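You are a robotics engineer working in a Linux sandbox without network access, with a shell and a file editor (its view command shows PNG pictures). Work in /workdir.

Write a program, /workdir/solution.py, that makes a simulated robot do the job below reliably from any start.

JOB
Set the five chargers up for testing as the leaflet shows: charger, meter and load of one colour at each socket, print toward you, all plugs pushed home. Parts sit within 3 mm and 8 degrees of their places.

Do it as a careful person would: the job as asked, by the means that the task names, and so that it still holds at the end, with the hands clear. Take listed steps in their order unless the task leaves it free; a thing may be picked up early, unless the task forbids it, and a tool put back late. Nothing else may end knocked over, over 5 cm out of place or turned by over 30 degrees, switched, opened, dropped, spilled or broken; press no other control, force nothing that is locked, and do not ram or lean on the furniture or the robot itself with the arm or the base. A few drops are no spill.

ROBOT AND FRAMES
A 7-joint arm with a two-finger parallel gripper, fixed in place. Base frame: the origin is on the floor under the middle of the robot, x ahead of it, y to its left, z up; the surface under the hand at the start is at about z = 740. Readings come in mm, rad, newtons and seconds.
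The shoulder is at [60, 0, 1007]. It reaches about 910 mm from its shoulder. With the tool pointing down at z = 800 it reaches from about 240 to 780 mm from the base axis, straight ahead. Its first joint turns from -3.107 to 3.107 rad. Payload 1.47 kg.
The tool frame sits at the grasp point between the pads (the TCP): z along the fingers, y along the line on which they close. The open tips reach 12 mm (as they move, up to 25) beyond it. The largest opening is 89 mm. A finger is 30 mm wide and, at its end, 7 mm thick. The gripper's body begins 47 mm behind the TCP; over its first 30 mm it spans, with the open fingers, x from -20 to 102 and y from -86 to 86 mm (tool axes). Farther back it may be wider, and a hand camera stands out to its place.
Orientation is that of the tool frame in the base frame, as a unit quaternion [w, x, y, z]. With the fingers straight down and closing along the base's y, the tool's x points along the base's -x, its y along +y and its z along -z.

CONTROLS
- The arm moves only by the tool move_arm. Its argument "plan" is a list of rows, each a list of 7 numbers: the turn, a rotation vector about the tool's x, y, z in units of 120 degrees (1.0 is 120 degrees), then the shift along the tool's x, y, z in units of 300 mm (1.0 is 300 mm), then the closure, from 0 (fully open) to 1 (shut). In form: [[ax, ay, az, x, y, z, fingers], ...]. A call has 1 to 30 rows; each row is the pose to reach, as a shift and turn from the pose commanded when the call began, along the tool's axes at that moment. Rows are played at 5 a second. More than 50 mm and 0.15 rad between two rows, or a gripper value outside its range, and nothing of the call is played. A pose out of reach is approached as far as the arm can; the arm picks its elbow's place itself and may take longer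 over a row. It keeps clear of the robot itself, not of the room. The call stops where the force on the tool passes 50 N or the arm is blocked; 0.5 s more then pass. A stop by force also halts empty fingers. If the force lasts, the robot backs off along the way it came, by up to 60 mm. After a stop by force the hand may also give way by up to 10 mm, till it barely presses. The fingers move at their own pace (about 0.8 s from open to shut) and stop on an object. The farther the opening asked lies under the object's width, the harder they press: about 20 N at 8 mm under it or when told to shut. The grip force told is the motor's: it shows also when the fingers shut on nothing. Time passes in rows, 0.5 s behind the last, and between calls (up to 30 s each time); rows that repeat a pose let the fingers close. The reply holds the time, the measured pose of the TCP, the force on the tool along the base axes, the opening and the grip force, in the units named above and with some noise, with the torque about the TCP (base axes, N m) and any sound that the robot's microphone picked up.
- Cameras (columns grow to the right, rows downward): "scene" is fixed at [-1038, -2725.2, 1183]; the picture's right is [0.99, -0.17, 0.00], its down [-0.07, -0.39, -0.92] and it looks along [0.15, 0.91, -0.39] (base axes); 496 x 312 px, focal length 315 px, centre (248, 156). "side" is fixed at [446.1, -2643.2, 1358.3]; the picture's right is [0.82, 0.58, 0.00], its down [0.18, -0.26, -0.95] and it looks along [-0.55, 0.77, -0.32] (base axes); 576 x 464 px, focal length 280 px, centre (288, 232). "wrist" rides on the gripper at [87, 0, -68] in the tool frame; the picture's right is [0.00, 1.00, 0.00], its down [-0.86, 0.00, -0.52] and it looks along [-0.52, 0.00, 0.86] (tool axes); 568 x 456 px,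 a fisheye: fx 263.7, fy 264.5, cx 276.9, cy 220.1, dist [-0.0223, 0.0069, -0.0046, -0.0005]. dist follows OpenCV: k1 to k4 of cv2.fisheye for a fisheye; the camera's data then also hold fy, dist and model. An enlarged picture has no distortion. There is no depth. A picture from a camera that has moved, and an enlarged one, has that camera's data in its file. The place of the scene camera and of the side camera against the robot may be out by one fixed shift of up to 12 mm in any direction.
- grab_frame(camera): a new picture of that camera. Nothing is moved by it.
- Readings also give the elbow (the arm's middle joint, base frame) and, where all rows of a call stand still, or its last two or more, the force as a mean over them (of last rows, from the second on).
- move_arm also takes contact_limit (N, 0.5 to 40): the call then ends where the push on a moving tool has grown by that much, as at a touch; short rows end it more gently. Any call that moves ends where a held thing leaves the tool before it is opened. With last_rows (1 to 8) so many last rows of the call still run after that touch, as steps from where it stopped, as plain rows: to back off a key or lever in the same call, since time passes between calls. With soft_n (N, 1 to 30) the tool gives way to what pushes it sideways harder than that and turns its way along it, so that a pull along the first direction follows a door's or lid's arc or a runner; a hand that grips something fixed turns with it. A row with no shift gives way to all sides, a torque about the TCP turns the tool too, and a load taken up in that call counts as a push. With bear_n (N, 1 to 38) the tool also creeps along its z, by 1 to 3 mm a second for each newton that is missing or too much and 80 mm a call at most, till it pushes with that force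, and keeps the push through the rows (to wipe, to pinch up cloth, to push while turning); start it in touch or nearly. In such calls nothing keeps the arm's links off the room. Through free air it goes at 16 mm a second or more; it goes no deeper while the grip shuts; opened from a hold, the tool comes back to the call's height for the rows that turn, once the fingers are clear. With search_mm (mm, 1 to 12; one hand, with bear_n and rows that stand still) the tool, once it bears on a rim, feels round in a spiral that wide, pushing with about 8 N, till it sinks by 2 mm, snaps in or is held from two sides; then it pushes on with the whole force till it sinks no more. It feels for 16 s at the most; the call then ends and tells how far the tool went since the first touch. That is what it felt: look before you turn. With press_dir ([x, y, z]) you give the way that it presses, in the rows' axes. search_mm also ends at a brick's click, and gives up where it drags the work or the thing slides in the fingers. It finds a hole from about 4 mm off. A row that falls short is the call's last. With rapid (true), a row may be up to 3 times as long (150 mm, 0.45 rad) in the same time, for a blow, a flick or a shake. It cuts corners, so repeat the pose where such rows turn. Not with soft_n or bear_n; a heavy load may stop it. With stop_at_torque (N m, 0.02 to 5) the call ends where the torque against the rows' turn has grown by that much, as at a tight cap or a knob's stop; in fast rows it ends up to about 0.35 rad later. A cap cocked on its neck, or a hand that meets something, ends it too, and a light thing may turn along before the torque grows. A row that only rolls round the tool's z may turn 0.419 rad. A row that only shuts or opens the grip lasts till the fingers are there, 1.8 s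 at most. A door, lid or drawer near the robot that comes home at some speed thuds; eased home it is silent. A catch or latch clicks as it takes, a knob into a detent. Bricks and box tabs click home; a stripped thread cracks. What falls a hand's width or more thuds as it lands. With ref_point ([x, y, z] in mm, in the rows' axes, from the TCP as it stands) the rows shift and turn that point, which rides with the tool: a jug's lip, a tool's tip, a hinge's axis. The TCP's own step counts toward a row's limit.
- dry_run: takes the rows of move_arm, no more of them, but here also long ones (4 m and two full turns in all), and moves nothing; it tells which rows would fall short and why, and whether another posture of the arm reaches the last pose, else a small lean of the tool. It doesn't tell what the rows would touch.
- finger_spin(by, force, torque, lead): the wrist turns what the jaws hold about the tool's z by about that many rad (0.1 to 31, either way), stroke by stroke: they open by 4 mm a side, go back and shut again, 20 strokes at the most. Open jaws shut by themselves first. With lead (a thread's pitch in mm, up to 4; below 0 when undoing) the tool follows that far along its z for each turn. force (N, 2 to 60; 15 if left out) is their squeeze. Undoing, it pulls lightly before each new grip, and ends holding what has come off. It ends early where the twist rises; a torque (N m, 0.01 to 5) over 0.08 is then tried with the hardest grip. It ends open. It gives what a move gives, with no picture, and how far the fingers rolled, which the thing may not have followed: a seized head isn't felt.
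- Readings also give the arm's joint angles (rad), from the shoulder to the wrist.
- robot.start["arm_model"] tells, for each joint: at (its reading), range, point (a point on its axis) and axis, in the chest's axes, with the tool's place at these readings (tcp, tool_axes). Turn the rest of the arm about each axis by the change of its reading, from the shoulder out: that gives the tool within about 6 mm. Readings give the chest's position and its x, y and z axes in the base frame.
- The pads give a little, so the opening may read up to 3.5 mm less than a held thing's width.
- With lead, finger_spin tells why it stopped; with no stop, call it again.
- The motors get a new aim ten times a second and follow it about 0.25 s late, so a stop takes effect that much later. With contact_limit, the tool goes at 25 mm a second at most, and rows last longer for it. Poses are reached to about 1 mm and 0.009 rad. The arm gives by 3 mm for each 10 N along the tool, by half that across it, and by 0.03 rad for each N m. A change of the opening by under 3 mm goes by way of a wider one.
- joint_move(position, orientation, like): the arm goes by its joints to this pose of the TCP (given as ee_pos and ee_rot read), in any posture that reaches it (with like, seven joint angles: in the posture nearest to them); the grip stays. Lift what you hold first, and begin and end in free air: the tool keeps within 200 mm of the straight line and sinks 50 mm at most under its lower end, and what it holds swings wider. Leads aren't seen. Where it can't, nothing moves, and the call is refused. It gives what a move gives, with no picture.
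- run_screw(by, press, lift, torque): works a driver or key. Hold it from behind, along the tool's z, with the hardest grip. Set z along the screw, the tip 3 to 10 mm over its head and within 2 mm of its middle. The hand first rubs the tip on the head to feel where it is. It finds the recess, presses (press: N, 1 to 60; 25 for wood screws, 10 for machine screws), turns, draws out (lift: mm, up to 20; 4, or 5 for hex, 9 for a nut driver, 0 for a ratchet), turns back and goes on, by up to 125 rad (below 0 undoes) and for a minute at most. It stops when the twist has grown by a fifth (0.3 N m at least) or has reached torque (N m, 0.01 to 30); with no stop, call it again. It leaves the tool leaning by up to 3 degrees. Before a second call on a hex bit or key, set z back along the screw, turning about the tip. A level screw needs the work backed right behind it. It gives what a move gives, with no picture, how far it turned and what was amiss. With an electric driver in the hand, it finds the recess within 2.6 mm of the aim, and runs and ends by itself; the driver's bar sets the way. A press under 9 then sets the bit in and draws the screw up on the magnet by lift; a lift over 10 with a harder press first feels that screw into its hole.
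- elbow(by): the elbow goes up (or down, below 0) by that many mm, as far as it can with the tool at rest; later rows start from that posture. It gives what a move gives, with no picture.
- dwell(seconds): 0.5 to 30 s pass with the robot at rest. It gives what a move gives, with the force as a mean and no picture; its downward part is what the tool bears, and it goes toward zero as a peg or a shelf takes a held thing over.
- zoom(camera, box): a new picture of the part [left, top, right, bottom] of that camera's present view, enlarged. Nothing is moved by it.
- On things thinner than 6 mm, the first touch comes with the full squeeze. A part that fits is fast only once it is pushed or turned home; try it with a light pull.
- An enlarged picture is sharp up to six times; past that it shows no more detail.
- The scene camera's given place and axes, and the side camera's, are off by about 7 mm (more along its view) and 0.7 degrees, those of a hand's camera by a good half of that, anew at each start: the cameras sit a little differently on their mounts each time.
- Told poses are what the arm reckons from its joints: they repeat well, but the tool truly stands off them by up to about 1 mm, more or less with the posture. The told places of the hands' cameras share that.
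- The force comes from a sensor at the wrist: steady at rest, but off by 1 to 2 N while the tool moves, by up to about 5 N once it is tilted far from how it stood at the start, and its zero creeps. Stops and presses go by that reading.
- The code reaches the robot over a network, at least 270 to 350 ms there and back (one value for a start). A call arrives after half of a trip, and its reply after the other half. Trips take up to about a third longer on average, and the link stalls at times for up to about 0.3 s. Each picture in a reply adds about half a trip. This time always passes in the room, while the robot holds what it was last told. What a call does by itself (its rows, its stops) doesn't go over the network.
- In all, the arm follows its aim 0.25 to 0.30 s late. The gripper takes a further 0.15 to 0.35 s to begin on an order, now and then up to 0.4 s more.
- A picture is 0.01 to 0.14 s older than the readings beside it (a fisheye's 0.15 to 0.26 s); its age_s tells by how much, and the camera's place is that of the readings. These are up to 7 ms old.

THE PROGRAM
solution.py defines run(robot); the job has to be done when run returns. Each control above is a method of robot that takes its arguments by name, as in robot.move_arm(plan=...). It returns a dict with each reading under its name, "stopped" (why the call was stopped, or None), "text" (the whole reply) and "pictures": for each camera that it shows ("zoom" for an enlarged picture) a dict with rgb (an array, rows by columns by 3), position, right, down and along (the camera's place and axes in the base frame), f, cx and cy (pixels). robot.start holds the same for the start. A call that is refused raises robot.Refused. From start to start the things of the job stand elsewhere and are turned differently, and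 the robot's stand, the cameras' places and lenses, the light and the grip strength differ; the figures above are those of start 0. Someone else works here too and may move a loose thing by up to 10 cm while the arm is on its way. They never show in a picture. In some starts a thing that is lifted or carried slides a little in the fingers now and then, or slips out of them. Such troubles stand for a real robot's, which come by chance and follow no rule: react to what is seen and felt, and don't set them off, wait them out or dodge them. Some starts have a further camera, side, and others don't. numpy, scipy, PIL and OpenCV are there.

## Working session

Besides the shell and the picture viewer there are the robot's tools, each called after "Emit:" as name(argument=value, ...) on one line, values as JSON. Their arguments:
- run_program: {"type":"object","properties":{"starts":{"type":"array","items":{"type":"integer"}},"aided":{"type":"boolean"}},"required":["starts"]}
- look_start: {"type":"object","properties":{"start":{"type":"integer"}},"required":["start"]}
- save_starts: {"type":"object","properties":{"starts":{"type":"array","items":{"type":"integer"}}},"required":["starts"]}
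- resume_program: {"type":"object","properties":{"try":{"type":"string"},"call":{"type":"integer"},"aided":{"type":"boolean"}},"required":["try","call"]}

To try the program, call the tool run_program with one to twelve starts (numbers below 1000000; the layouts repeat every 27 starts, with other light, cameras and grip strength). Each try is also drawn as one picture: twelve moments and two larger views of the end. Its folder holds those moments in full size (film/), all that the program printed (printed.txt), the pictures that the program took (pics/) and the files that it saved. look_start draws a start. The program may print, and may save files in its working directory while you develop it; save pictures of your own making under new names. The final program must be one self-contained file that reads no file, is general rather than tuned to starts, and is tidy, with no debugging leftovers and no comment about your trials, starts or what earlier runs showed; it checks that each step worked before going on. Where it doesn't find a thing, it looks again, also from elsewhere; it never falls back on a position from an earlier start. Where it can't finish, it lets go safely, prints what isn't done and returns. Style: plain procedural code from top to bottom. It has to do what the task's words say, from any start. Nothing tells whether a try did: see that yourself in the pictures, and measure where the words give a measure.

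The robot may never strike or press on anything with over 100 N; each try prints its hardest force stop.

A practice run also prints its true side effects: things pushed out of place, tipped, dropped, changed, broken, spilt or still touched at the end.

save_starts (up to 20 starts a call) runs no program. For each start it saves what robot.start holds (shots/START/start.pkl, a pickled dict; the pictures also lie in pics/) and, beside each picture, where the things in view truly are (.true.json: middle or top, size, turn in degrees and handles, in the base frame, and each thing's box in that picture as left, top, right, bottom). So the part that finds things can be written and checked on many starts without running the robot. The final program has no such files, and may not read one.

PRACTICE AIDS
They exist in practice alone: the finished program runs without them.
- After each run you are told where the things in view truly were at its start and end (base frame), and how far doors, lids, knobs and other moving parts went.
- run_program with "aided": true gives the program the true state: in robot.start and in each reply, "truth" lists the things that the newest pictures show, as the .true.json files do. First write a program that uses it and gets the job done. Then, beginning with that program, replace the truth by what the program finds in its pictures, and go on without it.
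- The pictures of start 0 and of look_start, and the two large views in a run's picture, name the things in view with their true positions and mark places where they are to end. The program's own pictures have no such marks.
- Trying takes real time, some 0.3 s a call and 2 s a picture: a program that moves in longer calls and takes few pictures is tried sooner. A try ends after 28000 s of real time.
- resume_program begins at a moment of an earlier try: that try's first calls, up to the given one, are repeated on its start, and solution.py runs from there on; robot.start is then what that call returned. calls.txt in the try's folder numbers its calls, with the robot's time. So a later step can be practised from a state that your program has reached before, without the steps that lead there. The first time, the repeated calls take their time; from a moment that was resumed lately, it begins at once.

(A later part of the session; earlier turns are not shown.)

```bash
cd /workdir && ls && wc -l src/*.py && cat build.sh solution.py && cat src/a_geom.py src/b_models.py
```

```text
__pycache__
base.py
build.sh
ds.py
mont.py
pics
runs
sheet.py
shots
sol.py
solution.py
src
start0
t1.py
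t10.py
t11.py
t12.py
t13.py
t14.py
t2.py
t3.py
t4.py
t5.py
t6.py
t7.py
t8.py
t9.py
truth_list.py
v
  144 src/a_geom.py
  121 src/b_models.py
  222 src/c_arm.py
  186 src/d_cam.py
  239 src/e_see.py
  194 src/f_find.py
  165 src/g_plan.py
  149 src/h_act.py
   78 src/z_main.py
 1498 total
#!/bin/bash
cd /workdir; cat src/*.py > sol.py
import sys; sys.path.insert(0,'/workdir')
import sol,pickle,time
def run(robot):
    t0=time.time(); keep={}
    old=sol.new_world
    def nw(r):
        keep['w']=old(r); return keep['w']
    sol.new_world=nw
    lines=open('log.txt','w')
    def log(*a): print(*a,file=lines,flush=True)
    sol.log=log
    sol.print=lambda *a:(log(*a),print(*a))
    try: sol.run(robot)
    finally: print('real',round(time.time()-t0))
import functools
import itertools
from types import SimpleNamespace

import cv2
import numpy as np
from scipy import ndimage
from scipy.optimize import least_squares, linear_sum_assignment
from scipy.spatial.transform import Rotation

# ---------------------------------------------------------------- poses and boxes

X, Y, Z = np.eye(3)
SIGNS = np.array(list(itertools.product((-1.0, 1.0), repeat=3)))


class Trouble(Exception):
    """A step did not work; the text tells what was seen or felt."""


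def log(*words):
    print(*words)


def dot(a, b):
    return (a * b).sum(-1)


def unit(v):
    return v / (np.linalg.norm(v, axis=-1, keepdims=True) + 1e-12)


def spin(axis, angle):
    """Rotation matrices about unit axes by angles in rad."""
    K, angle = np.cross(np.eye(3), axis[..., None, :]), np.asarray(angle)[..., None, None]
    return np.eye(3) + np.sin(angle) * K + (1 - np.cos(angle)) * (K @ K)


def turn(axis, degrees):
    return spin(axis, np.radians(degrees))


def pose(position=(0, 0, 0), rotation=np.eye(3)):
    position, rotation = np.asarray(position, float), np.asarray(rotation, float)
    T = np.zeros(np.broadcast_shapes(position.shape[:-1], rotation.shape[:-2]) + (4, 4))
    T[..., :3, :3], T[..., :3, 3], T[..., 3, 3] = rotation, position, 1
    return T


def inverse(T):
    R = np.swapaxes(T[..., :3, :3], -1, -2)
    return pose(-(R @ T[..., :3, 3:])[..., 0], R)


def apply(T, points):
    return np.asarray(points, float) @ np.swapaxes(T[..., :3, :3], -1, -2) + (
        T[:3, 3] if T.ndim == 2 else T[..., None, :3, 3])


def shifted(T, by):
    return pose(by) @ T


def raised(T, height):
    return shifted(T, np.multiply.outer(height, Z))


def nudge(step):
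    """The pose made of a shift (mm) and a rotation vector (rad)."""
    step = np.asarray(step, float)
    return pose(step[..., :3], Rotation.from_rotvec(step[..., 3:]).as_matrix())


def rotation_vector(R):
    return Rotation.from_matrix(R).as_rotvec()


def apart(A, B):
    """Distance (mm) and angle (degrees) between two poses."""
    angle = np.linalg.norm(rotation_vector(A[:3, :3].T @ B[:3, :3]))
    return np.linalg.norm(A[:3, 3] - B[:3, 3]), np.degrees(angle)


def boxes(*spans):
    """A set of boxes, as (poses, half sizes), from spans (x0, x1, y0, y1, z0, z1)."""
    spans = np.array(spans, float).reshape(-1, 3, 2)
    return pose(spans.mean(2)), np.abs(spans[..., 1] - spans[..., 0]) / 2


def placed(T, shape):
    return T @ shape[0], shape[1]


def joined(*shapes):
    return np.concatenate([s[0] for s in shapes]), np.concatenate([s[1] for s in shapes])


def corners(shape):
    return (np.einsum('bij,bkj->bki', shape[0][:, :3, :3], SIGNS * shape[1][:, None])
            + shape[0][:, None, :3, 3]).reshape(-1, 3)


def point_gaps(points, shape):
    """Distance from each point to each box."""
    local = np.einsum('...bi,bij->...bj', points[..., None, :] - shape[0][:, :3, 3], shape[0][:, :3, :3])
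    return np.linalg.norm(np.maximum(np.abs(local) - shape[1], 0), axis=-1)


def clearance(poses, shape, room, enough=30.0):
    """The least gap (below 0: overlap) between the room and the shape at each pose, by separating axes."""
    poses = poses.reshape(-1, 4, 4)
    gaps = np.full(len(poses), float(enough))
    for offset, a in zip(*shape):
        mine = poses @ offset
        n, m = np.nonzero(point_gaps(mine[:, :3, 3], room) < np.linalg.norm(a) + enough)
        if not len(n):
            continue
        back = np.swapaxes(mine[n, :3, :3], 1, 2)
        R, b = back @ room[0][m, :3, :3], room[1][m]
        t = (back @ (room[0][m, :3, 3] - mine[n, :3, 3])[..., None])[..., 0]
        Q = np.abs(R)
        gap = np.maximum((np.abs(t) - a - (Q @ b[..., None])[..., 0]).max(1),
                         (np.abs((t[:, None] @ R)[:, 0]) - b - a @ Q).max(1))
        for i, j in itertools.product(range(3), repeat=2):
            i1, i2, j1, j2 = (i + 1) % 3, (i + 2) % 3, (j + 1) % 3, (j + 2) % 3
            length = np.sqrt(np.maximum(1 - Q[:, i, j] ** 2, 1e-9))
            along = (np.abs(t[:, i2] * R[:, i1, j] - t[:, i1] * R[:, i2, j]) - a[i1] * Q[:, i2, j]
                     - a[i2] * Q[:, i1, j] - b[:, j1] * Q[:, i, j2] - b[:, j2] * Q[:, i, j1]) / length
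            gap = np.maximum(gap, np.where(length > 0.03, along, -np.inf))
        np.minimum.at(gaps, n, gap)
    return gaps


def hidden(eye, points, shape, slack=0.6):
    """Which points have one of the boxes between them and the eye."""
    if not len(shape[0]):
        return np.zeros(len(points), bool)
    R, centre = shape[0][:, :3, :3], shape[0][:, :3, 3]
    start = np.einsum('bi,bij->bj', eye - centre, R)
    way = np.einsum('ni,bij->nbj', points - eye, R) + 1e-9
    low, high = (-shape[1] - start) / way, (shape[1] - start) / way
    enter, leave = np.minimum(low, high).max(2), np.minimum(np.maximum(low, high).min(2), 1)
    return ((leave - np.maximum(enter, 0)) * np.linalg.norm(points - eye, axis=1)[:, None] > slack).any(1)


# ---------------------------------------------------------------- the equipment
# Fixture frame: origin on the table under the middle socket, x away from the robot, y to the left.
# Part frame: origin where the plug leaves the body, z away from the plug, x across, the print toward -y.

COLOURS = ('red', 'green', 'blue', 'yellow', 'white')
STRIP_TOP = 50.0
RING_RADIUS = 20.0
SOCKETS = 64.0 * np.array([2, 1, 0, -1, -2])
HOLDERS = {'charger': [(-150, 235), (-150, 365), (-65, 235), (-65, 365), (15, 300)],
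           'meter': [(-150, y) for y in (130, 65, 0, -65, -130)],
           'load': [(-150, -235), (-150, -360), (-65, -235), (-65, -360), (15, -300)]}
HOLDER_SIZE = {'charger': (17, 25, 29), 'meter': (13, 19, 22), 'load': (13, 19, 22)}
BOARD_TOP = 8.0
BOARD = boxes((-215, 105, -400, 400, 0, BOARD_TOP))
STRIP = boxes((-32, 32, -168, 168, 8, STRIP_TOP), (-42, 42, -180, 180, 8, 13))
BLOCKS = boxes(*[(x - a, x + a, y - b, y + b, BOARD_TOP, top)
                 for kind, (a, b, top) in HOLDER_SIZE.items() for x, y in HOLDERS[kind]])
TABLE = boxes((-1500, 1500, -1500, 1500, -100, 0))
LEAFLET_ROOM = 12.0
FACING = turn(Z, -90)
PAINT, METAL, SCREEN = range(3)


def line(start, end, normal_a, normal_b, radius=0.0, side=0.0):
    """Samples along an edge: point, direction, the normals of its two faces, its rounding, its side."""
    start, end = np.array(start, float), np.array(end, float)
    count = max(1, round(np.linalg.norm(end - start) / 2.5))
    return [[*(start + (end - start) * (i + 0.5) / count), *unit(end - start), *normal_a, *normal_b, radius, side]
            for i in range(count)]


def box_lines(span, radius=0.0):
    limits, lines = np.reshape(span, (3, 2)) + [radius, -radius], []
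    for axis, a, b in itertools.product(range(3), (0, 1), (0, 1)):
        i, j = (axis + 1) % 3, (axis + 2) % 3
        ends = np.zeros((2, 3))
        ends[:, axis], ends[:, i], ends[:, j] = limits[axis], limits[i, a], limits[j, b]
        lines += line(*ends, (2 * a - 1) * np.eye(3)[i], (2 * b - 1) * np.eye(3)[j], radius)
    return lines


def outline(points, normal):
    return sum((line(a, b, normal, normal) for a, b in zip(points, [*points[1:], points[0]])), [])


def port_lines(height):
    return outline([(-6.4, -2.8, height), (6.4, -2.8, height), (6.4, 2.8, height), (-6.4, 2.8, height)], Z)


def box_patches(span, finish, without=()):
    """Samples over a box's faces: point, normal times area, finish."""
    limits, patches = np.reshape(span, (3, 2)), []
    for axis, end in itertools.product(range(3), (0, 1)):
        if (axis, end) in without:
            continue
        counts = np.maximum(2, np.rint((limits[:, 1] - limits[:, 0]) / 6)).astype(int)
        ticks = [low + (high - low) * (np.arange(n) + 0.5) / n for (low, high), n in zip(limits, counts)]
        ticks[axis], cell = [limits[axis, end]], (limits[:, 1] - limits[:, 0]) / counts
        area = (2 * end - 1) * np.eye(3)[axis] * np.prod(cell) / cell[axis]
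        patches += [[*point, *area, finish] for point in itertools.product(*ticks)]
    return patches


def charger_model():
    body = (-18, 18, -12, 12, 0, 46)
    pins = sum((line((x, 0, -16.5), (x, 0, 0), -Z, -Z, 2.0, side) for x in (-9.5, 9.5) for side in (-1, 1)), [])
    return SimpleNamespace(height=46.0, plug=19.0, push=26.0, label=(-12, 12, 6, 30),
                           body=boxes(body), solid=boxes(body, (-11.5, 11.5, -2.8, 2.8, -19, 0)), opaque=boxes(body),
                           lines=np.array(box_lines(body, 0.5) + port_lines(46) + pins),
                           patches=np.array(box_patches(body, PAINT)))


def meter_model():
    body, plug = (-12, 12, -7, 7, 0, 50), (-6, 6, -2.25, 2.25, -10, 0)
    screen = outline([(-9.5, -7, 3.8), (9.5, -7, 3.8), (9.5, -7, 35.9), (-9.5, -7, 35.9)], -Y)
    patches = np.array(box_patches(body, PAINT))
    patches[(patches[:, 4] < 0) & (patches[:, 2] < 37), 6] = SCREEN
    return SimpleNamespace(height=50.0, plug=10.0, push=12.0, label=(-8, 8, 5, 34),
                           body=boxes(body), solid=boxes(body, plug), opaque=boxes(body, plug), patches=patches,
                           lines=np.array(box_lines(body, 0.5) + port_lines(50) + screen + box_lines(plug)))


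def load_model():
    collar, sink, plug = (-15, 15, -7, 7, 0, 14), (-14, 14, -6.5, 6.5, 14, 38), (-6, 6, -2.25, 2.25, -10, 0)
    fins = [(x - 0.75, x + 0.75, -6.5, 6.5, 14, 38) for x in np.linspace(-13.25, 13.25, 7)]
    core = (-13.25, 13.25, -2, 2, 14, 38)
    lines = np.array(sum((box_lines(fin) for fin in fins), []))
    lines = lines[(lines[:, 2] > 14.1) & ((np.abs(lines[:, 1]) > 2.2) | (np.abs(lines[:, 0]) > 13.9))]
    lines = lines[(np.abs(lines[:, 0]) > 13.9) | (lines[:, 2] > 37.9) | (np.abs(lines[:, 2] % 7.2 - 4) < 1.2)]
    spine = [line((x - 1, y, 38), (x + 1, y, 38), Z, Z)[0] for x in np.linspace(-11.04, 11.04, 6) for y in (-2, 2)]
    return SimpleNamespace(height=38.0, plug=10.0, push=12.0,
                           label=(-12, 12, 4, 8), body=boxes(collar, sink), solid=boxes(collar, sink, plug),
                           opaque=boxes(collar, core, plug, *fins),
                           lines=np.array([*box_lines(collar, 0.8), *lines, *spine, *box_lines(plug)]),
                           patches=np.array(box_patches(collar, PAINT, [(2, 1)]) + box_patches(sink, METAL, [(2, 0)])))


KINDS = {'charger': charger_model(), 'meter': meter_model(), 'load': load_model()}


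def name(part):
    return f'{part.colour} {part.kind}'


def loose_shapes(w, without=None):
    """The boxes of all parts whose places are known, but for the one in the hand."""
    return [placed(part.pose, KINDS[part.kind].solid) for part in w.parts.values()
            if part.pose is not None and part is not without and part is not w.held]


def obstacles(w, without=None):
    if w.fixture is None:
        return placed(pose([0, 0, w.table + 100]), TABLE)
    fixed = placed(w.fixture, joined(TABLE, BOARD, STRIP, BLOCKS, w.leaflet))
    return joined(fixed, *loose_shapes(w, without))


def leaflet_shape(foot, half_width):
    """The leaning leaflet as a slab, from the pose of the middle of its lower edge."""
    return placed(foot @ pose(rotation=turn(Y, 26)), boxes((0, 100, -half_width, half_width, -60, 315)))
```

```bash
cd /workdir && cat src/c_arm.py src/d_cam.py
```

```text
# ---------------------------------------------------------------- the arm

FULL_OPENING = 88.8
TOOL_DOWN = np.diag([-1.0, 1.0, -1.0])
EYE = np.array([87.0, 0.0, -68.0])
GAZE = unit(np.array([-0.5173, 0.0, 0.8558]))
MOUNT = pose(EYE, np.column_stack([Y, np.cross(GAZE, Y), GAZE]))
PALM = boxes((-25, 25, -51, 51, -85, -46), (-36, 36, -51, 51, -150, -85), (-57, -33, -18, 18, -120, -77),
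             (-42, 42, -52, 42, -290, -150))
CAMERA = boxes((74, 110, -17, 17, -102, -64), (30, 80, -8, 8, -130, -88))


def fingertip(opening):
    """How far the tips reach beyond the TCP; the fingers swing on an arc."""
    return -34.5 + np.sqrt(59.6 ** 2 - (opening / 2 - 7.0) ** 2)


def fingers(opening):
    tip, side = fingertip(opening), opening / 2
    spans = [(16, 0, 7, -39, 0), (9, 7, 14, -48, -8), (14, 3, 19, -62, -38), (8, 14, 30, -72, -44),
             (8, 28, 45, -95, -58)]
    return boxes(*[(-x, x, s * (side + y0), s * (side + y1), tip + z0, tip + z1)
                   for x, y0, y1, z0, z1 in spans for s in (-1, 1)])


def hand(opening):
    return joined(fingers(opening), PALM, CAMERA)


def forward(w, q):
    """Tool poses, joint points and joint axes at joint angles q (n by 7)."""
    T, points, axes = pose(np.tile(w.chest, (len(q), 1))), [], []
    for point, axis, angle in zip(w.arm['point'], unit(w.arm['axis']), (q - w.arm['at']).T):
        points.append(T[:, :3, :3] @ point + T[:, :3, 3])
        axes.append(T[:, :3, :3] @ axis)
        R = spin(axis, angle)
        T = T @ pose(point - R @ point, R)
    return T @ pose(w.arm['tcp'], w.arm['tool_axes'].T), np.stack(points, 1), np.stack(axes, 1)


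def angle_about(axis, a, b):
    return np.arctan2(dot(axis, np.cross(a, b)), dot(a, b) - dot(a, axis) * dot(b, axis))


def angles_giving(axis, a, b, value):
    """The two turns of a about the axis after which its product with b has the value (nan if none)."""
    fixed = dot(a, axis) * dot(b, axis)
    cosine = (value - fixed) / (np.hypot(dot(a, b) - fixed, dot(axis, np.cross(a, b))) + 1e-12)
    spread = np.arccos(np.where(np.abs(cosine) <= 1, cosine, np.nan))
    return angle_about(axis, a, b) + np.stack([spread, -spread])


def postures(w, tool):
    """All joint angles that reach a tool pose, in closed form for a sweep of the last joint."""
    p, k, (low, high) = w.arm['point'], unit(w.arm['axis']), w.arm['range'].T
    whole = shifted(tool, -w.chest) @ inverse(pose(w.arm['tcp'], w.arm['tool_axes'].T))
    q7 = np.linspace(low[6], high[6], 160) - w.arm['at'][6]
    undo = spin(k[6], -q7)
    R6, reach = whole[:3, :3] @ undo, apply(whole, undo @ (p[5] - p[6]) + p[6]) - p[0]
    fore, upper = p[5] - p[3], p[0] - p[3]
    q4 = angles_giving(k[3], fore, upper, (fore @ fore + upper @ upper - dot(reach, reach)) / 2)[1]
    R4, out = spin(k[3], q4), unit(reach)
    folded = unit(R4 @ fore - upper)
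    R3 = spin(unit(np.cross(folded, out)), np.arccos(np.clip(dot(folded, out), -1, 1)))
    R3 = spin(out, angles_giving(out, R3 @ R4 @ k[4], R6 @ k[5], k[4] @ k[5])) @ R3
    q2 = angles_giving(k[1], k[2], k[0], R3 @ k[2] @ k[0])
    q1 = angle_about(k[0], spin(k[1], q2) @ k[2], R3 @ k[2])
    q3 = angle_about(k[2], k[1], spin(k[1], -q2) @ spin(k[0], -q1) @ R3 @ k[1])
    rest = np.swapaxes(R3 @ R4, -1, -2) @ R6
    q5 = angle_about(k[4], k[5], rest @ k[5])
    q6 = angle_about(k[5], k[4], spin(k[4], -q5) @ rest @ k[4])
    q = np.stack(np.broadcast_arrays(q1, q2, q3, q4, q5, q6, q7), -1).reshape(-1, 7) + w.arm['at']
    q = (q + np.pi) % (2 * np.pi) - np.pi
    return q[((q > low + 0.08) & (q < high - 0.08)).all(1)]


def best_posture(w, tools, room):
    """Joint angles for the first of some tool poses, from which the others follow by small changes; or None."""
    tools = tools.reshape(-1, 4, 4)
    q = postures(w, tools[0])
    if not len(q):
        return None
    points = forward(w, q)[1]
    swivel = angle_about(unit(points[:, 5] - w.shoulder), Z, points[:, 3] - w.shoulder)
    margin = np.minimum(q - w.arm['range'][:, 0], w.arm['range'][:, 1] - q)
    cost = (swivel ** 2 + 8 * (np.maximum(0.45 - margin, 0) ** 2).sum(1) + 0.08 * np.abs(q[:, [2, 4]]).sum(1)
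            + 0.04 * np.abs(q - w.joints).sum(1))
    order = np.argsort(cost)
    q = q[order[np.abs(swivel[order]) < 1.4][:60]]
    q = first = q[links_clear(w, q, room)] if len(q) else q
    for tool in tools[1:]:
        others = postures(w, tool)
        if not len(others) or not len(q):
            return None
        change = np.abs(q[:, None] - others).max(2)
        q = others[change.argmin(1)]
        good = (change.min(1) < 0.7) & links_clear(w, q, room)
        q, first = q[good], first[good]
    return first[0] if len(first) else None


def links_clear(w, q, room):
    """Whether the arm keeps off the room, and the hand off the arm, at joint angles q."""
    T, points, axes = forward(w, q)
    elbow, wrist = points[:, 3], points[:, 5]
    bend = wrist - 343 * axes[:, 4]
    share = np.linspace(0, 1, 6)[:, None, None]
    upper = np.swapaxes(w.shoulder + share * (elbow - w.shoulder), 0, 1)
    fore = np.swapaxes(bend + share * (wrist - bend), 0, 1)
    base = np.broadcast_to(w.shoulder - np.outer([80, 160, 240], Z), (len(q), 3, 3))
    off_room = point_gaps(np.concatenate([upper[:, 3:], fore], 1), room).min((1, 2)) > 68
    body = apply(inverse(T), np.concatenate([base, upper, fore[:, :4]], 1))
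    off_hand = point_gaps(body, hand(FULL_OPENING)).min((1, 2)) > 58
    folded = np.linalg.norm(wrist[:, None] - np.concatenate([base, upper[:, :2]], 1), axis=2).min(1) < 135
    return off_room & off_hand & ~folded


def note(w, reply):
    """Keep the readings of a reply."""
    a, b, c, d = reply['ee_rot']
    w.tool = pose(reply['ee_pos'], Rotation.from_quat([b, c, d, a]).as_matrix())
    w.joints, w.force = np.array(reply['joint angles']), np.array(reply['force'])
    w.opening, w.squeeze, w.reply = reply['width'], reply['gripper_force'], reply
    return reply


def rows_to(w, target, pace, rest):
    step = inverse(w.tool) @ target
    shift, twist = step[:3, 3], rotation_vector(step[:3, :3])
    count = max(1, np.ceil(np.linalg.norm(shift) / pace), np.ceil(np.linalg.norm(twist) / 0.1))
    count = int(min(count, 30 - rest))
    shares = [i / count for i in range(1, count + 1)] + [1.0] * rest
    return [[*map(float, twist * s / np.radians(120)), *map(float, shift * s / 300), w.closure] for s in shares]


def move(w, target, pace=15.0, rest=2, **options):
    """Move the tool along a straight line. Returns why it was stopped, or None."""
    stopped = note(w, w.robot.move_arm(plan=rows_to(w, target, pace, rest), **options))['stopped']
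    if w.held and (w.opening < w.width - 4 or 'left the tool' in (stopped or '')):
        raise Trouble(f'the {name(w.held)} slipped out of the fingers')
    return stopped


def reach(w, target, within=0.5, **options):
    """Move the tool to a pose in free air, and correct what it falls short by."""
    for _ in range(3):
        stopped = move(w, target, **options)
        distance, angle = apart(w.tool, target)
        if stopped:
            raise Trouble(f'a move was stopped: {stopped}')
        if distance < within and angle < within:
            return
    if distance > within + 1 or angle > within + 1:
        raise Trouble(f'the arm fell short by {distance:.0f} mm and {angle:.0f} degrees')


def set_opening(w, opening):
    w.closure = float(np.clip(1 - opening / FULL_OPENING, 0, 1))
    move(w, w.tool, rest=3)


def backed(tool, distance):
    return tool @ pose([0, 0, -distance])


def carried_shape(w):
    shape = hand(max(w.opening, 0))
    return joined(shape, placed(w.grip, KINDS[w.held.kind].solid)) if w.held else shape


def swing_is_clear(w, start, end, room):
    q = start + np.linspace(0, 1, int(np.abs(end - start).max() / 0.04) + 3)[:, None] * (end - start)
    tools = forward(w, q)[0]
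    path = tools[:, :3, 3]
    bulge = np.linalg.norm(np.cross(path - path[0], unit(path[-1] - path[0])), axis=1).max()
    gaps = clearance(tools, carried_shape(w), room)
    return (bulge < 170 and path[:, 2].min() > min(path[0, 2], path[-1, 2]) - 40
            and gaps.min() > min(25, gaps[0] - 2, gaps[-1] - 2) and links_clear(w, q[1:], room).all())


def swing(w, q):
    """Go by the joints to a posture. Tells whether the arm took the order."""
    tool = forward(w, q[None])[0][0]
    b, c, d, a = Rotation.from_matrix(tool[:3, :3]).as_quat()
    try:
        reply = note(w, w.robot.joint_move(position=tool[:3, 3].tolist(), like=q.tolist(),
                                           orientation=[float(v) for v in (a, b, c, d)]))
    except w.robot.Refused as refusal:
        log('refused', refusal, w.joints.round(2), q.round(2))
        return False
    if reply['stopped']:
        raise Trouble(f"a move was stopped: {reply['stopped']}")
    return True


def higher(w, q, level):
    """A posture like q, but lifted: by 50 mm a level up to level 2, then drawn in and up over the robot."""
    tool, points, _ = forward(w, q[None])
    if level > 2:
        wrist = points[0, 5] - w.shoulder
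        high = np.array([np.arctan2(wrist[1], wrist[0]), -0.3, 0.0, 1.85, 0.0, 1.55, q[6]])
        return q + (0.4 if level == 3 else 1.0) * (high - q)
    others = postures(w, raised(tool[0], 50.0 * level))
    return others[np.abs(others - q).max(1).argmin()] if level and len(others) else q


def travel(w, q):
    """Bring the arm to a posture in free air, as low as there is a clear way. Tells whether it got there."""
    room, refusals = obstacles(w), 0
    for a, b in sorted(itertools.product(range(5), repeat=2), key=lambda levels: (max(levels), sum(levels))):
        for pieces in (1, 2, 4):
            up, down = higher(w, w.joints, a), higher(w, q, b)
            stops = [up + (down - up) * i / pieces for i in range(pieces + 1)]
            stops = [w.joints] * (a > 0) + stops + [q] * (b > 0)
            if all(swing_is_clear(w, p, r, room) for p, r in zip(stops, stops[1:])):
                if all(swing(w, stop) for stop in stops[1:]):
                    return True
                refusals += 1
                if refusals > 5:
                    return False
    return False

# ---------------------------------------------------------------- pictures

def view_of(w, picture):
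    """A picture with the poses of the tool and of the camera, as it truly sits on its mount."""
    U, _, V = np.linalg.svd(np.column_stack([picture['right'], picture['down'], picture['along']]))
    tool = pose(w.tool[:3, 3], U @ V @ MOUNT[:3, :3].T)
    return SimpleNamespace(rgb=picture['rgb'].astype(np.float32), tool=tool, camera=tool @ w.mount,
                           opening=w.opening, dist=picture.get('dist'), joints=w.joints,
                           f=np.array([picture['f'], picture.get('fy', picture['f'])]),
                           centre=np.array([picture['cx'], picture['cy']]) - 0.5)


def project(view, points):
    local = (points - view.camera[:3, 3]) @ view.camera[:3, :3]
    if view.dist is None:
        return view.centre + view.f * local[..., :2] / np.maximum(local[..., 2:], 1)
    radius = np.linalg.norm(local[..., :2], axis=-1, keepdims=True) + 1e-9
    angle = np.minimum(np.arctan2(radius, local[..., 2:]), 1.5)
    bent = angle * np.polyval([*view.dist[::-1], 1], angle ** 2)
    return view.centre + view.f * bent * local[..., :2] / radius


def sample(image, pixels):
    """Image values at pixel positions of any shape; zero outside the image."""
    flat = pixels.reshape(-1, 2).astype(np.float32)
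    grid = np.vstack([flat, np.zeros((-len(flat) % 256, 2), np.float32)]).reshape(-1, 256, 2)
    values = cv2.remap(image, grid, None, cv2.INTER_LINEAR).reshape(-1, *image.shape[2:])
    return values[:len(flat)].reshape(*pixels.shape[:-1], *image.shape[2:])


def hand_in(view):
    return placed(view.tool, joined(fingers(view.opening), PALM))


def wide_view(w):
    w.wide = view_of(w, w.robot.grab_frame(camera='wrist')['pictures']['wrist'])
    return w.wide


def close_view(w, point, radius):
    """An enlarged picture of what lies within a radius of a point."""
    lens = SimpleNamespace(**{**vars(w.wide), 'camera': w.tool @ w.mount})
    middle = project(lens, np.asarray(point, float))
    half = np.clip(w.wide.f[0] * np.arctan2(radius, np.linalg.norm(point - lens.camera[:3, 3])), 40, 150)
    middle = np.clip(middle, half, np.array(w.wide.rgb.shape[1::-1]) - half)
    box = [int(v) for v in (*(middle - half), *(middle + half))]
    return view_of(w, w.robot.zoom(camera='wrist', box=box)['pictures']['zoom'])


def looking_pose(point, distance, heading, slant, roll=0.0):
    """The tool pose whose camera looks at a point, slanted from straight down toward a heading (degrees)."""
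    lean = np.degrees(np.arctan2(-GAZE[0], GAZE[2]))
    R = turn(Z, heading) @ turn(Y, -slant) @ turn(Z, roll) @ TOOL_DOWN @ turn(Y, lean)
    return pose(point - R @ (distance * GAZE + EYE), R)


def bearing(w, point):
    return np.degrees(np.arctan2(point[1] - w.shoulder[1], point[0] - w.shoulder[0]))


def visit(w, point, distance, heading, slant):
    """Bring the camera to rest where it sees a point along a direction. Tells whether that could be done."""
    room, shape, options = obstacles(w), carried_shape(w), []
    for roll in (0, 35, -35, 70, -70, 110, -110):
        tool = looking_pose(point, distance, heading, slant, roll)
        if corners(placed(tool, shape))[:, 2].min() > w.table + 88 and clearance(tool, shape, room)[0] > 20:
            q = best_posture(w, tool, room)
            if q is not None:
                options.append((np.abs(q - w.joints).max() + 0.3 * abs(q[2]) + abs(roll) / 200, len(options), q))
    if not any(travel(w, q) for _, _, q in sorted(options)[:2]):
        return False
    note(w, w.robot.dwell(seconds=0.5))
    return True


def map_of(view, frame, xs, ys, height):
    """The picture laid out on a level plane, rows along the frame's x and columns along its y."""
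    grid = np.stack(np.broadcast_arrays(xs[:, None], ys[None], height), -1)
    return sample(view.rgb, project(view, apply(frame, grid)))


# ---------------------------------------------------------------- finding the strip

def ring_response(plan, grain):
    """How much a map looks like a bright socket ring on a dark ground, at each place."""
    light = np.log(plan.max(2) + 12)
    reach = int(28 / grain)
    radius = grain * np.hypot(*np.mgrid[-reach:reach + 1, -reach:reach + 1])

    def mean(middle, half):
        kernel = np.clip((half - np.abs(radius - middle)) / grain + 0.5, 0, 1).astype(np.float32)
        return cv2.filter2D(light, -1, kernel / kernel.sum())

    return mean(RING_RADIUS, 1.2) - np.maximum(mean(RING_RADIUS - 5, 2), mean(RING_RADIUS + 5, 1.5))


def spot_strip(w, view):
    """The fixture's frame from one wide picture, and how clearly its five rings show."""
    grain = 1.5
    xs, ys = [view.camera[i, 3] + np.arange(-450, 450, grain) for i in (0, 1)]
    response = ring_response(map_of(view, pose(), xs, ys, w.table + STRIP_TOP), grain)
    response = np.clip(ndimage.maximum_filter(response, 3), 0, 0.4)
    best = (0, None)
    for heading in np.arange(0, 180, 1.0):
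        across = turn(Z, heading)[:2, 1]
        total = sum(np.sqrt(np.roll(response, tuple(np.rint(-y * across / grain).astype(int)), (0, 1)))
                    for y in SOCKETS)
        i, j = np.unravel_index(total.argmax(), total.shape)
        if total[i, j] > best[0]:
            away = turn(Z, heading)[:2, 0] @ [xs[i], ys[j]] > 0
            best = (total[i, j], pose([xs[i], ys[j], w.table], turn(Z, heading + (0 if away else 180))))
    return best[1], (best[0] / len(SOCKETS)) ** 2


def ring_pixels(w, view, leeway):
    """The sockets that a view shows whole, as (index, pixel of the ring's middle)."""
    grain, found = 0.25, []
    span = np.arange(-28 - leeway, 28.01 + leeway, grain)
    for index, y in enumerate(SOCKETS):
        rim = apply(w.fixture, [0, y, STRIP_TOP] + turn(Z, np.arange(0, 360, 30.0)) @ X * (RING_RADIUS + 7))
        pixels = project(view, rim)
        if (pixels.min() < 0 or pixels.max() > len(view.rgb)
                or hidden(view.camera[:3, 3], rim, hand_in(view)).any()):
            continue
        margin = int(28 / grain)
        response = ring_response(map_of(view, w.fixture, span, span + y, STRIP_TOP), grain)
        response = response[margin:-margin, margin:-margin]
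        if response.max() > 0.15:
            peak = np.array(ndimage.center_of_mass(np.maximum(response - 0.8 * response.max(), 0)))
            middle = [*(peak * grain - leeway + [0, y]), STRIP_TOP]
            found.append((index, project(view, apply(w.fixture, middle))))
    return found


def calibrate(w, sightings):
    """Fit the camera's seat on its mount and the fixture's frame to the rings seen from several sides."""
    first = w.fixture

    def unpack(p):
        return MOUNT @ nudge([*p[:3], *p[3:6] / 200]), first @ nudge([*p[6:9], 0, 0, p[9] / 200])

    def misfit(p):
        mount, fixture = unpack(p)
        errors = [p[:3] / 25, p[3:6] / 10]
        for view, rings in sightings:
            view.camera = view.tool @ mount
            for index, pixel in rings:
                middle = apply(fixture, [0, SOCKETS[index], STRIP_TOP])
                errors.append((project(view, middle) - pixel) / view.f * np.linalg.norm(middle - view.camera[:3, 3]))
        return np.concatenate(errors)

    fit = least_squares(misfit, np.zeros(10), loss='soft_l1', f_scale=0.5)
    w.mount, w.fixture = unpack(fit.x)
    w.table = w.fixture[2, 3]
    return np.sqrt(np.mean(misfit(fit.x)[6:] ** 2))


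def find_strip(w):
    """Find the strip from high up, then measure it and the camera from close by. Returns the close pictures."""
    ahead = bearing(w, w.tool[:3, 3])
    for offset in (0, -30, 30, -60, 60, -90, 90):
        w.fixture = None
        spot = w.shoulder * [1, 1, 0] + turn(Z, ahead + offset) @ [500, 0, w.table + STRIP_TOP]
        if not visit(w, spot, 380, ahead + offset, 15):
            continue
        frame, clearness = spot_strip(w, wide_view(w))
        if clearness < 0.15:
            continue
        w.fixture, sightings = frame, []
        heading = np.degrees(np.arctan2(frame[1, 0], frame[0, 0]))
        for y, side, slant, distance in ((0, 0, 22, 230), (90, 15, 45, 300), (60, 80, 42, 210), (0, 90, 3, 200),
                                         (0, 150, 25, 200), (0, -150, 20, 320), (0, -90, 3, 300),
                                         (-60, -80, 42, 300), (-90, -15, 45, 210), (0, -25, 8, 220)):
            spot = apply(w.fixture, [0, y, STRIP_TOP])
            if visit(w, spot, distance, heading + side, slant):
                view = close_view(w, spot, 125)
                sightings.append((view, ring_pixels(w, view, 16)))
        if sum(len(rings) > 1 for _, rings in sightings) >= 5:
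            calibrate(w, sightings)
            sightings = [(view, ring_pixels(w, view, 3)) for view, _ in sightings]
            error = calibrate(w, sightings)
            log('calibration', round(error, 2), len(sightings), (inverse(MOUNT) @ w.mount)[:3, 3].round(1), w.table)
            if error < 1.0:
                return sightings
    raise Trouble('the strip was not found')
```

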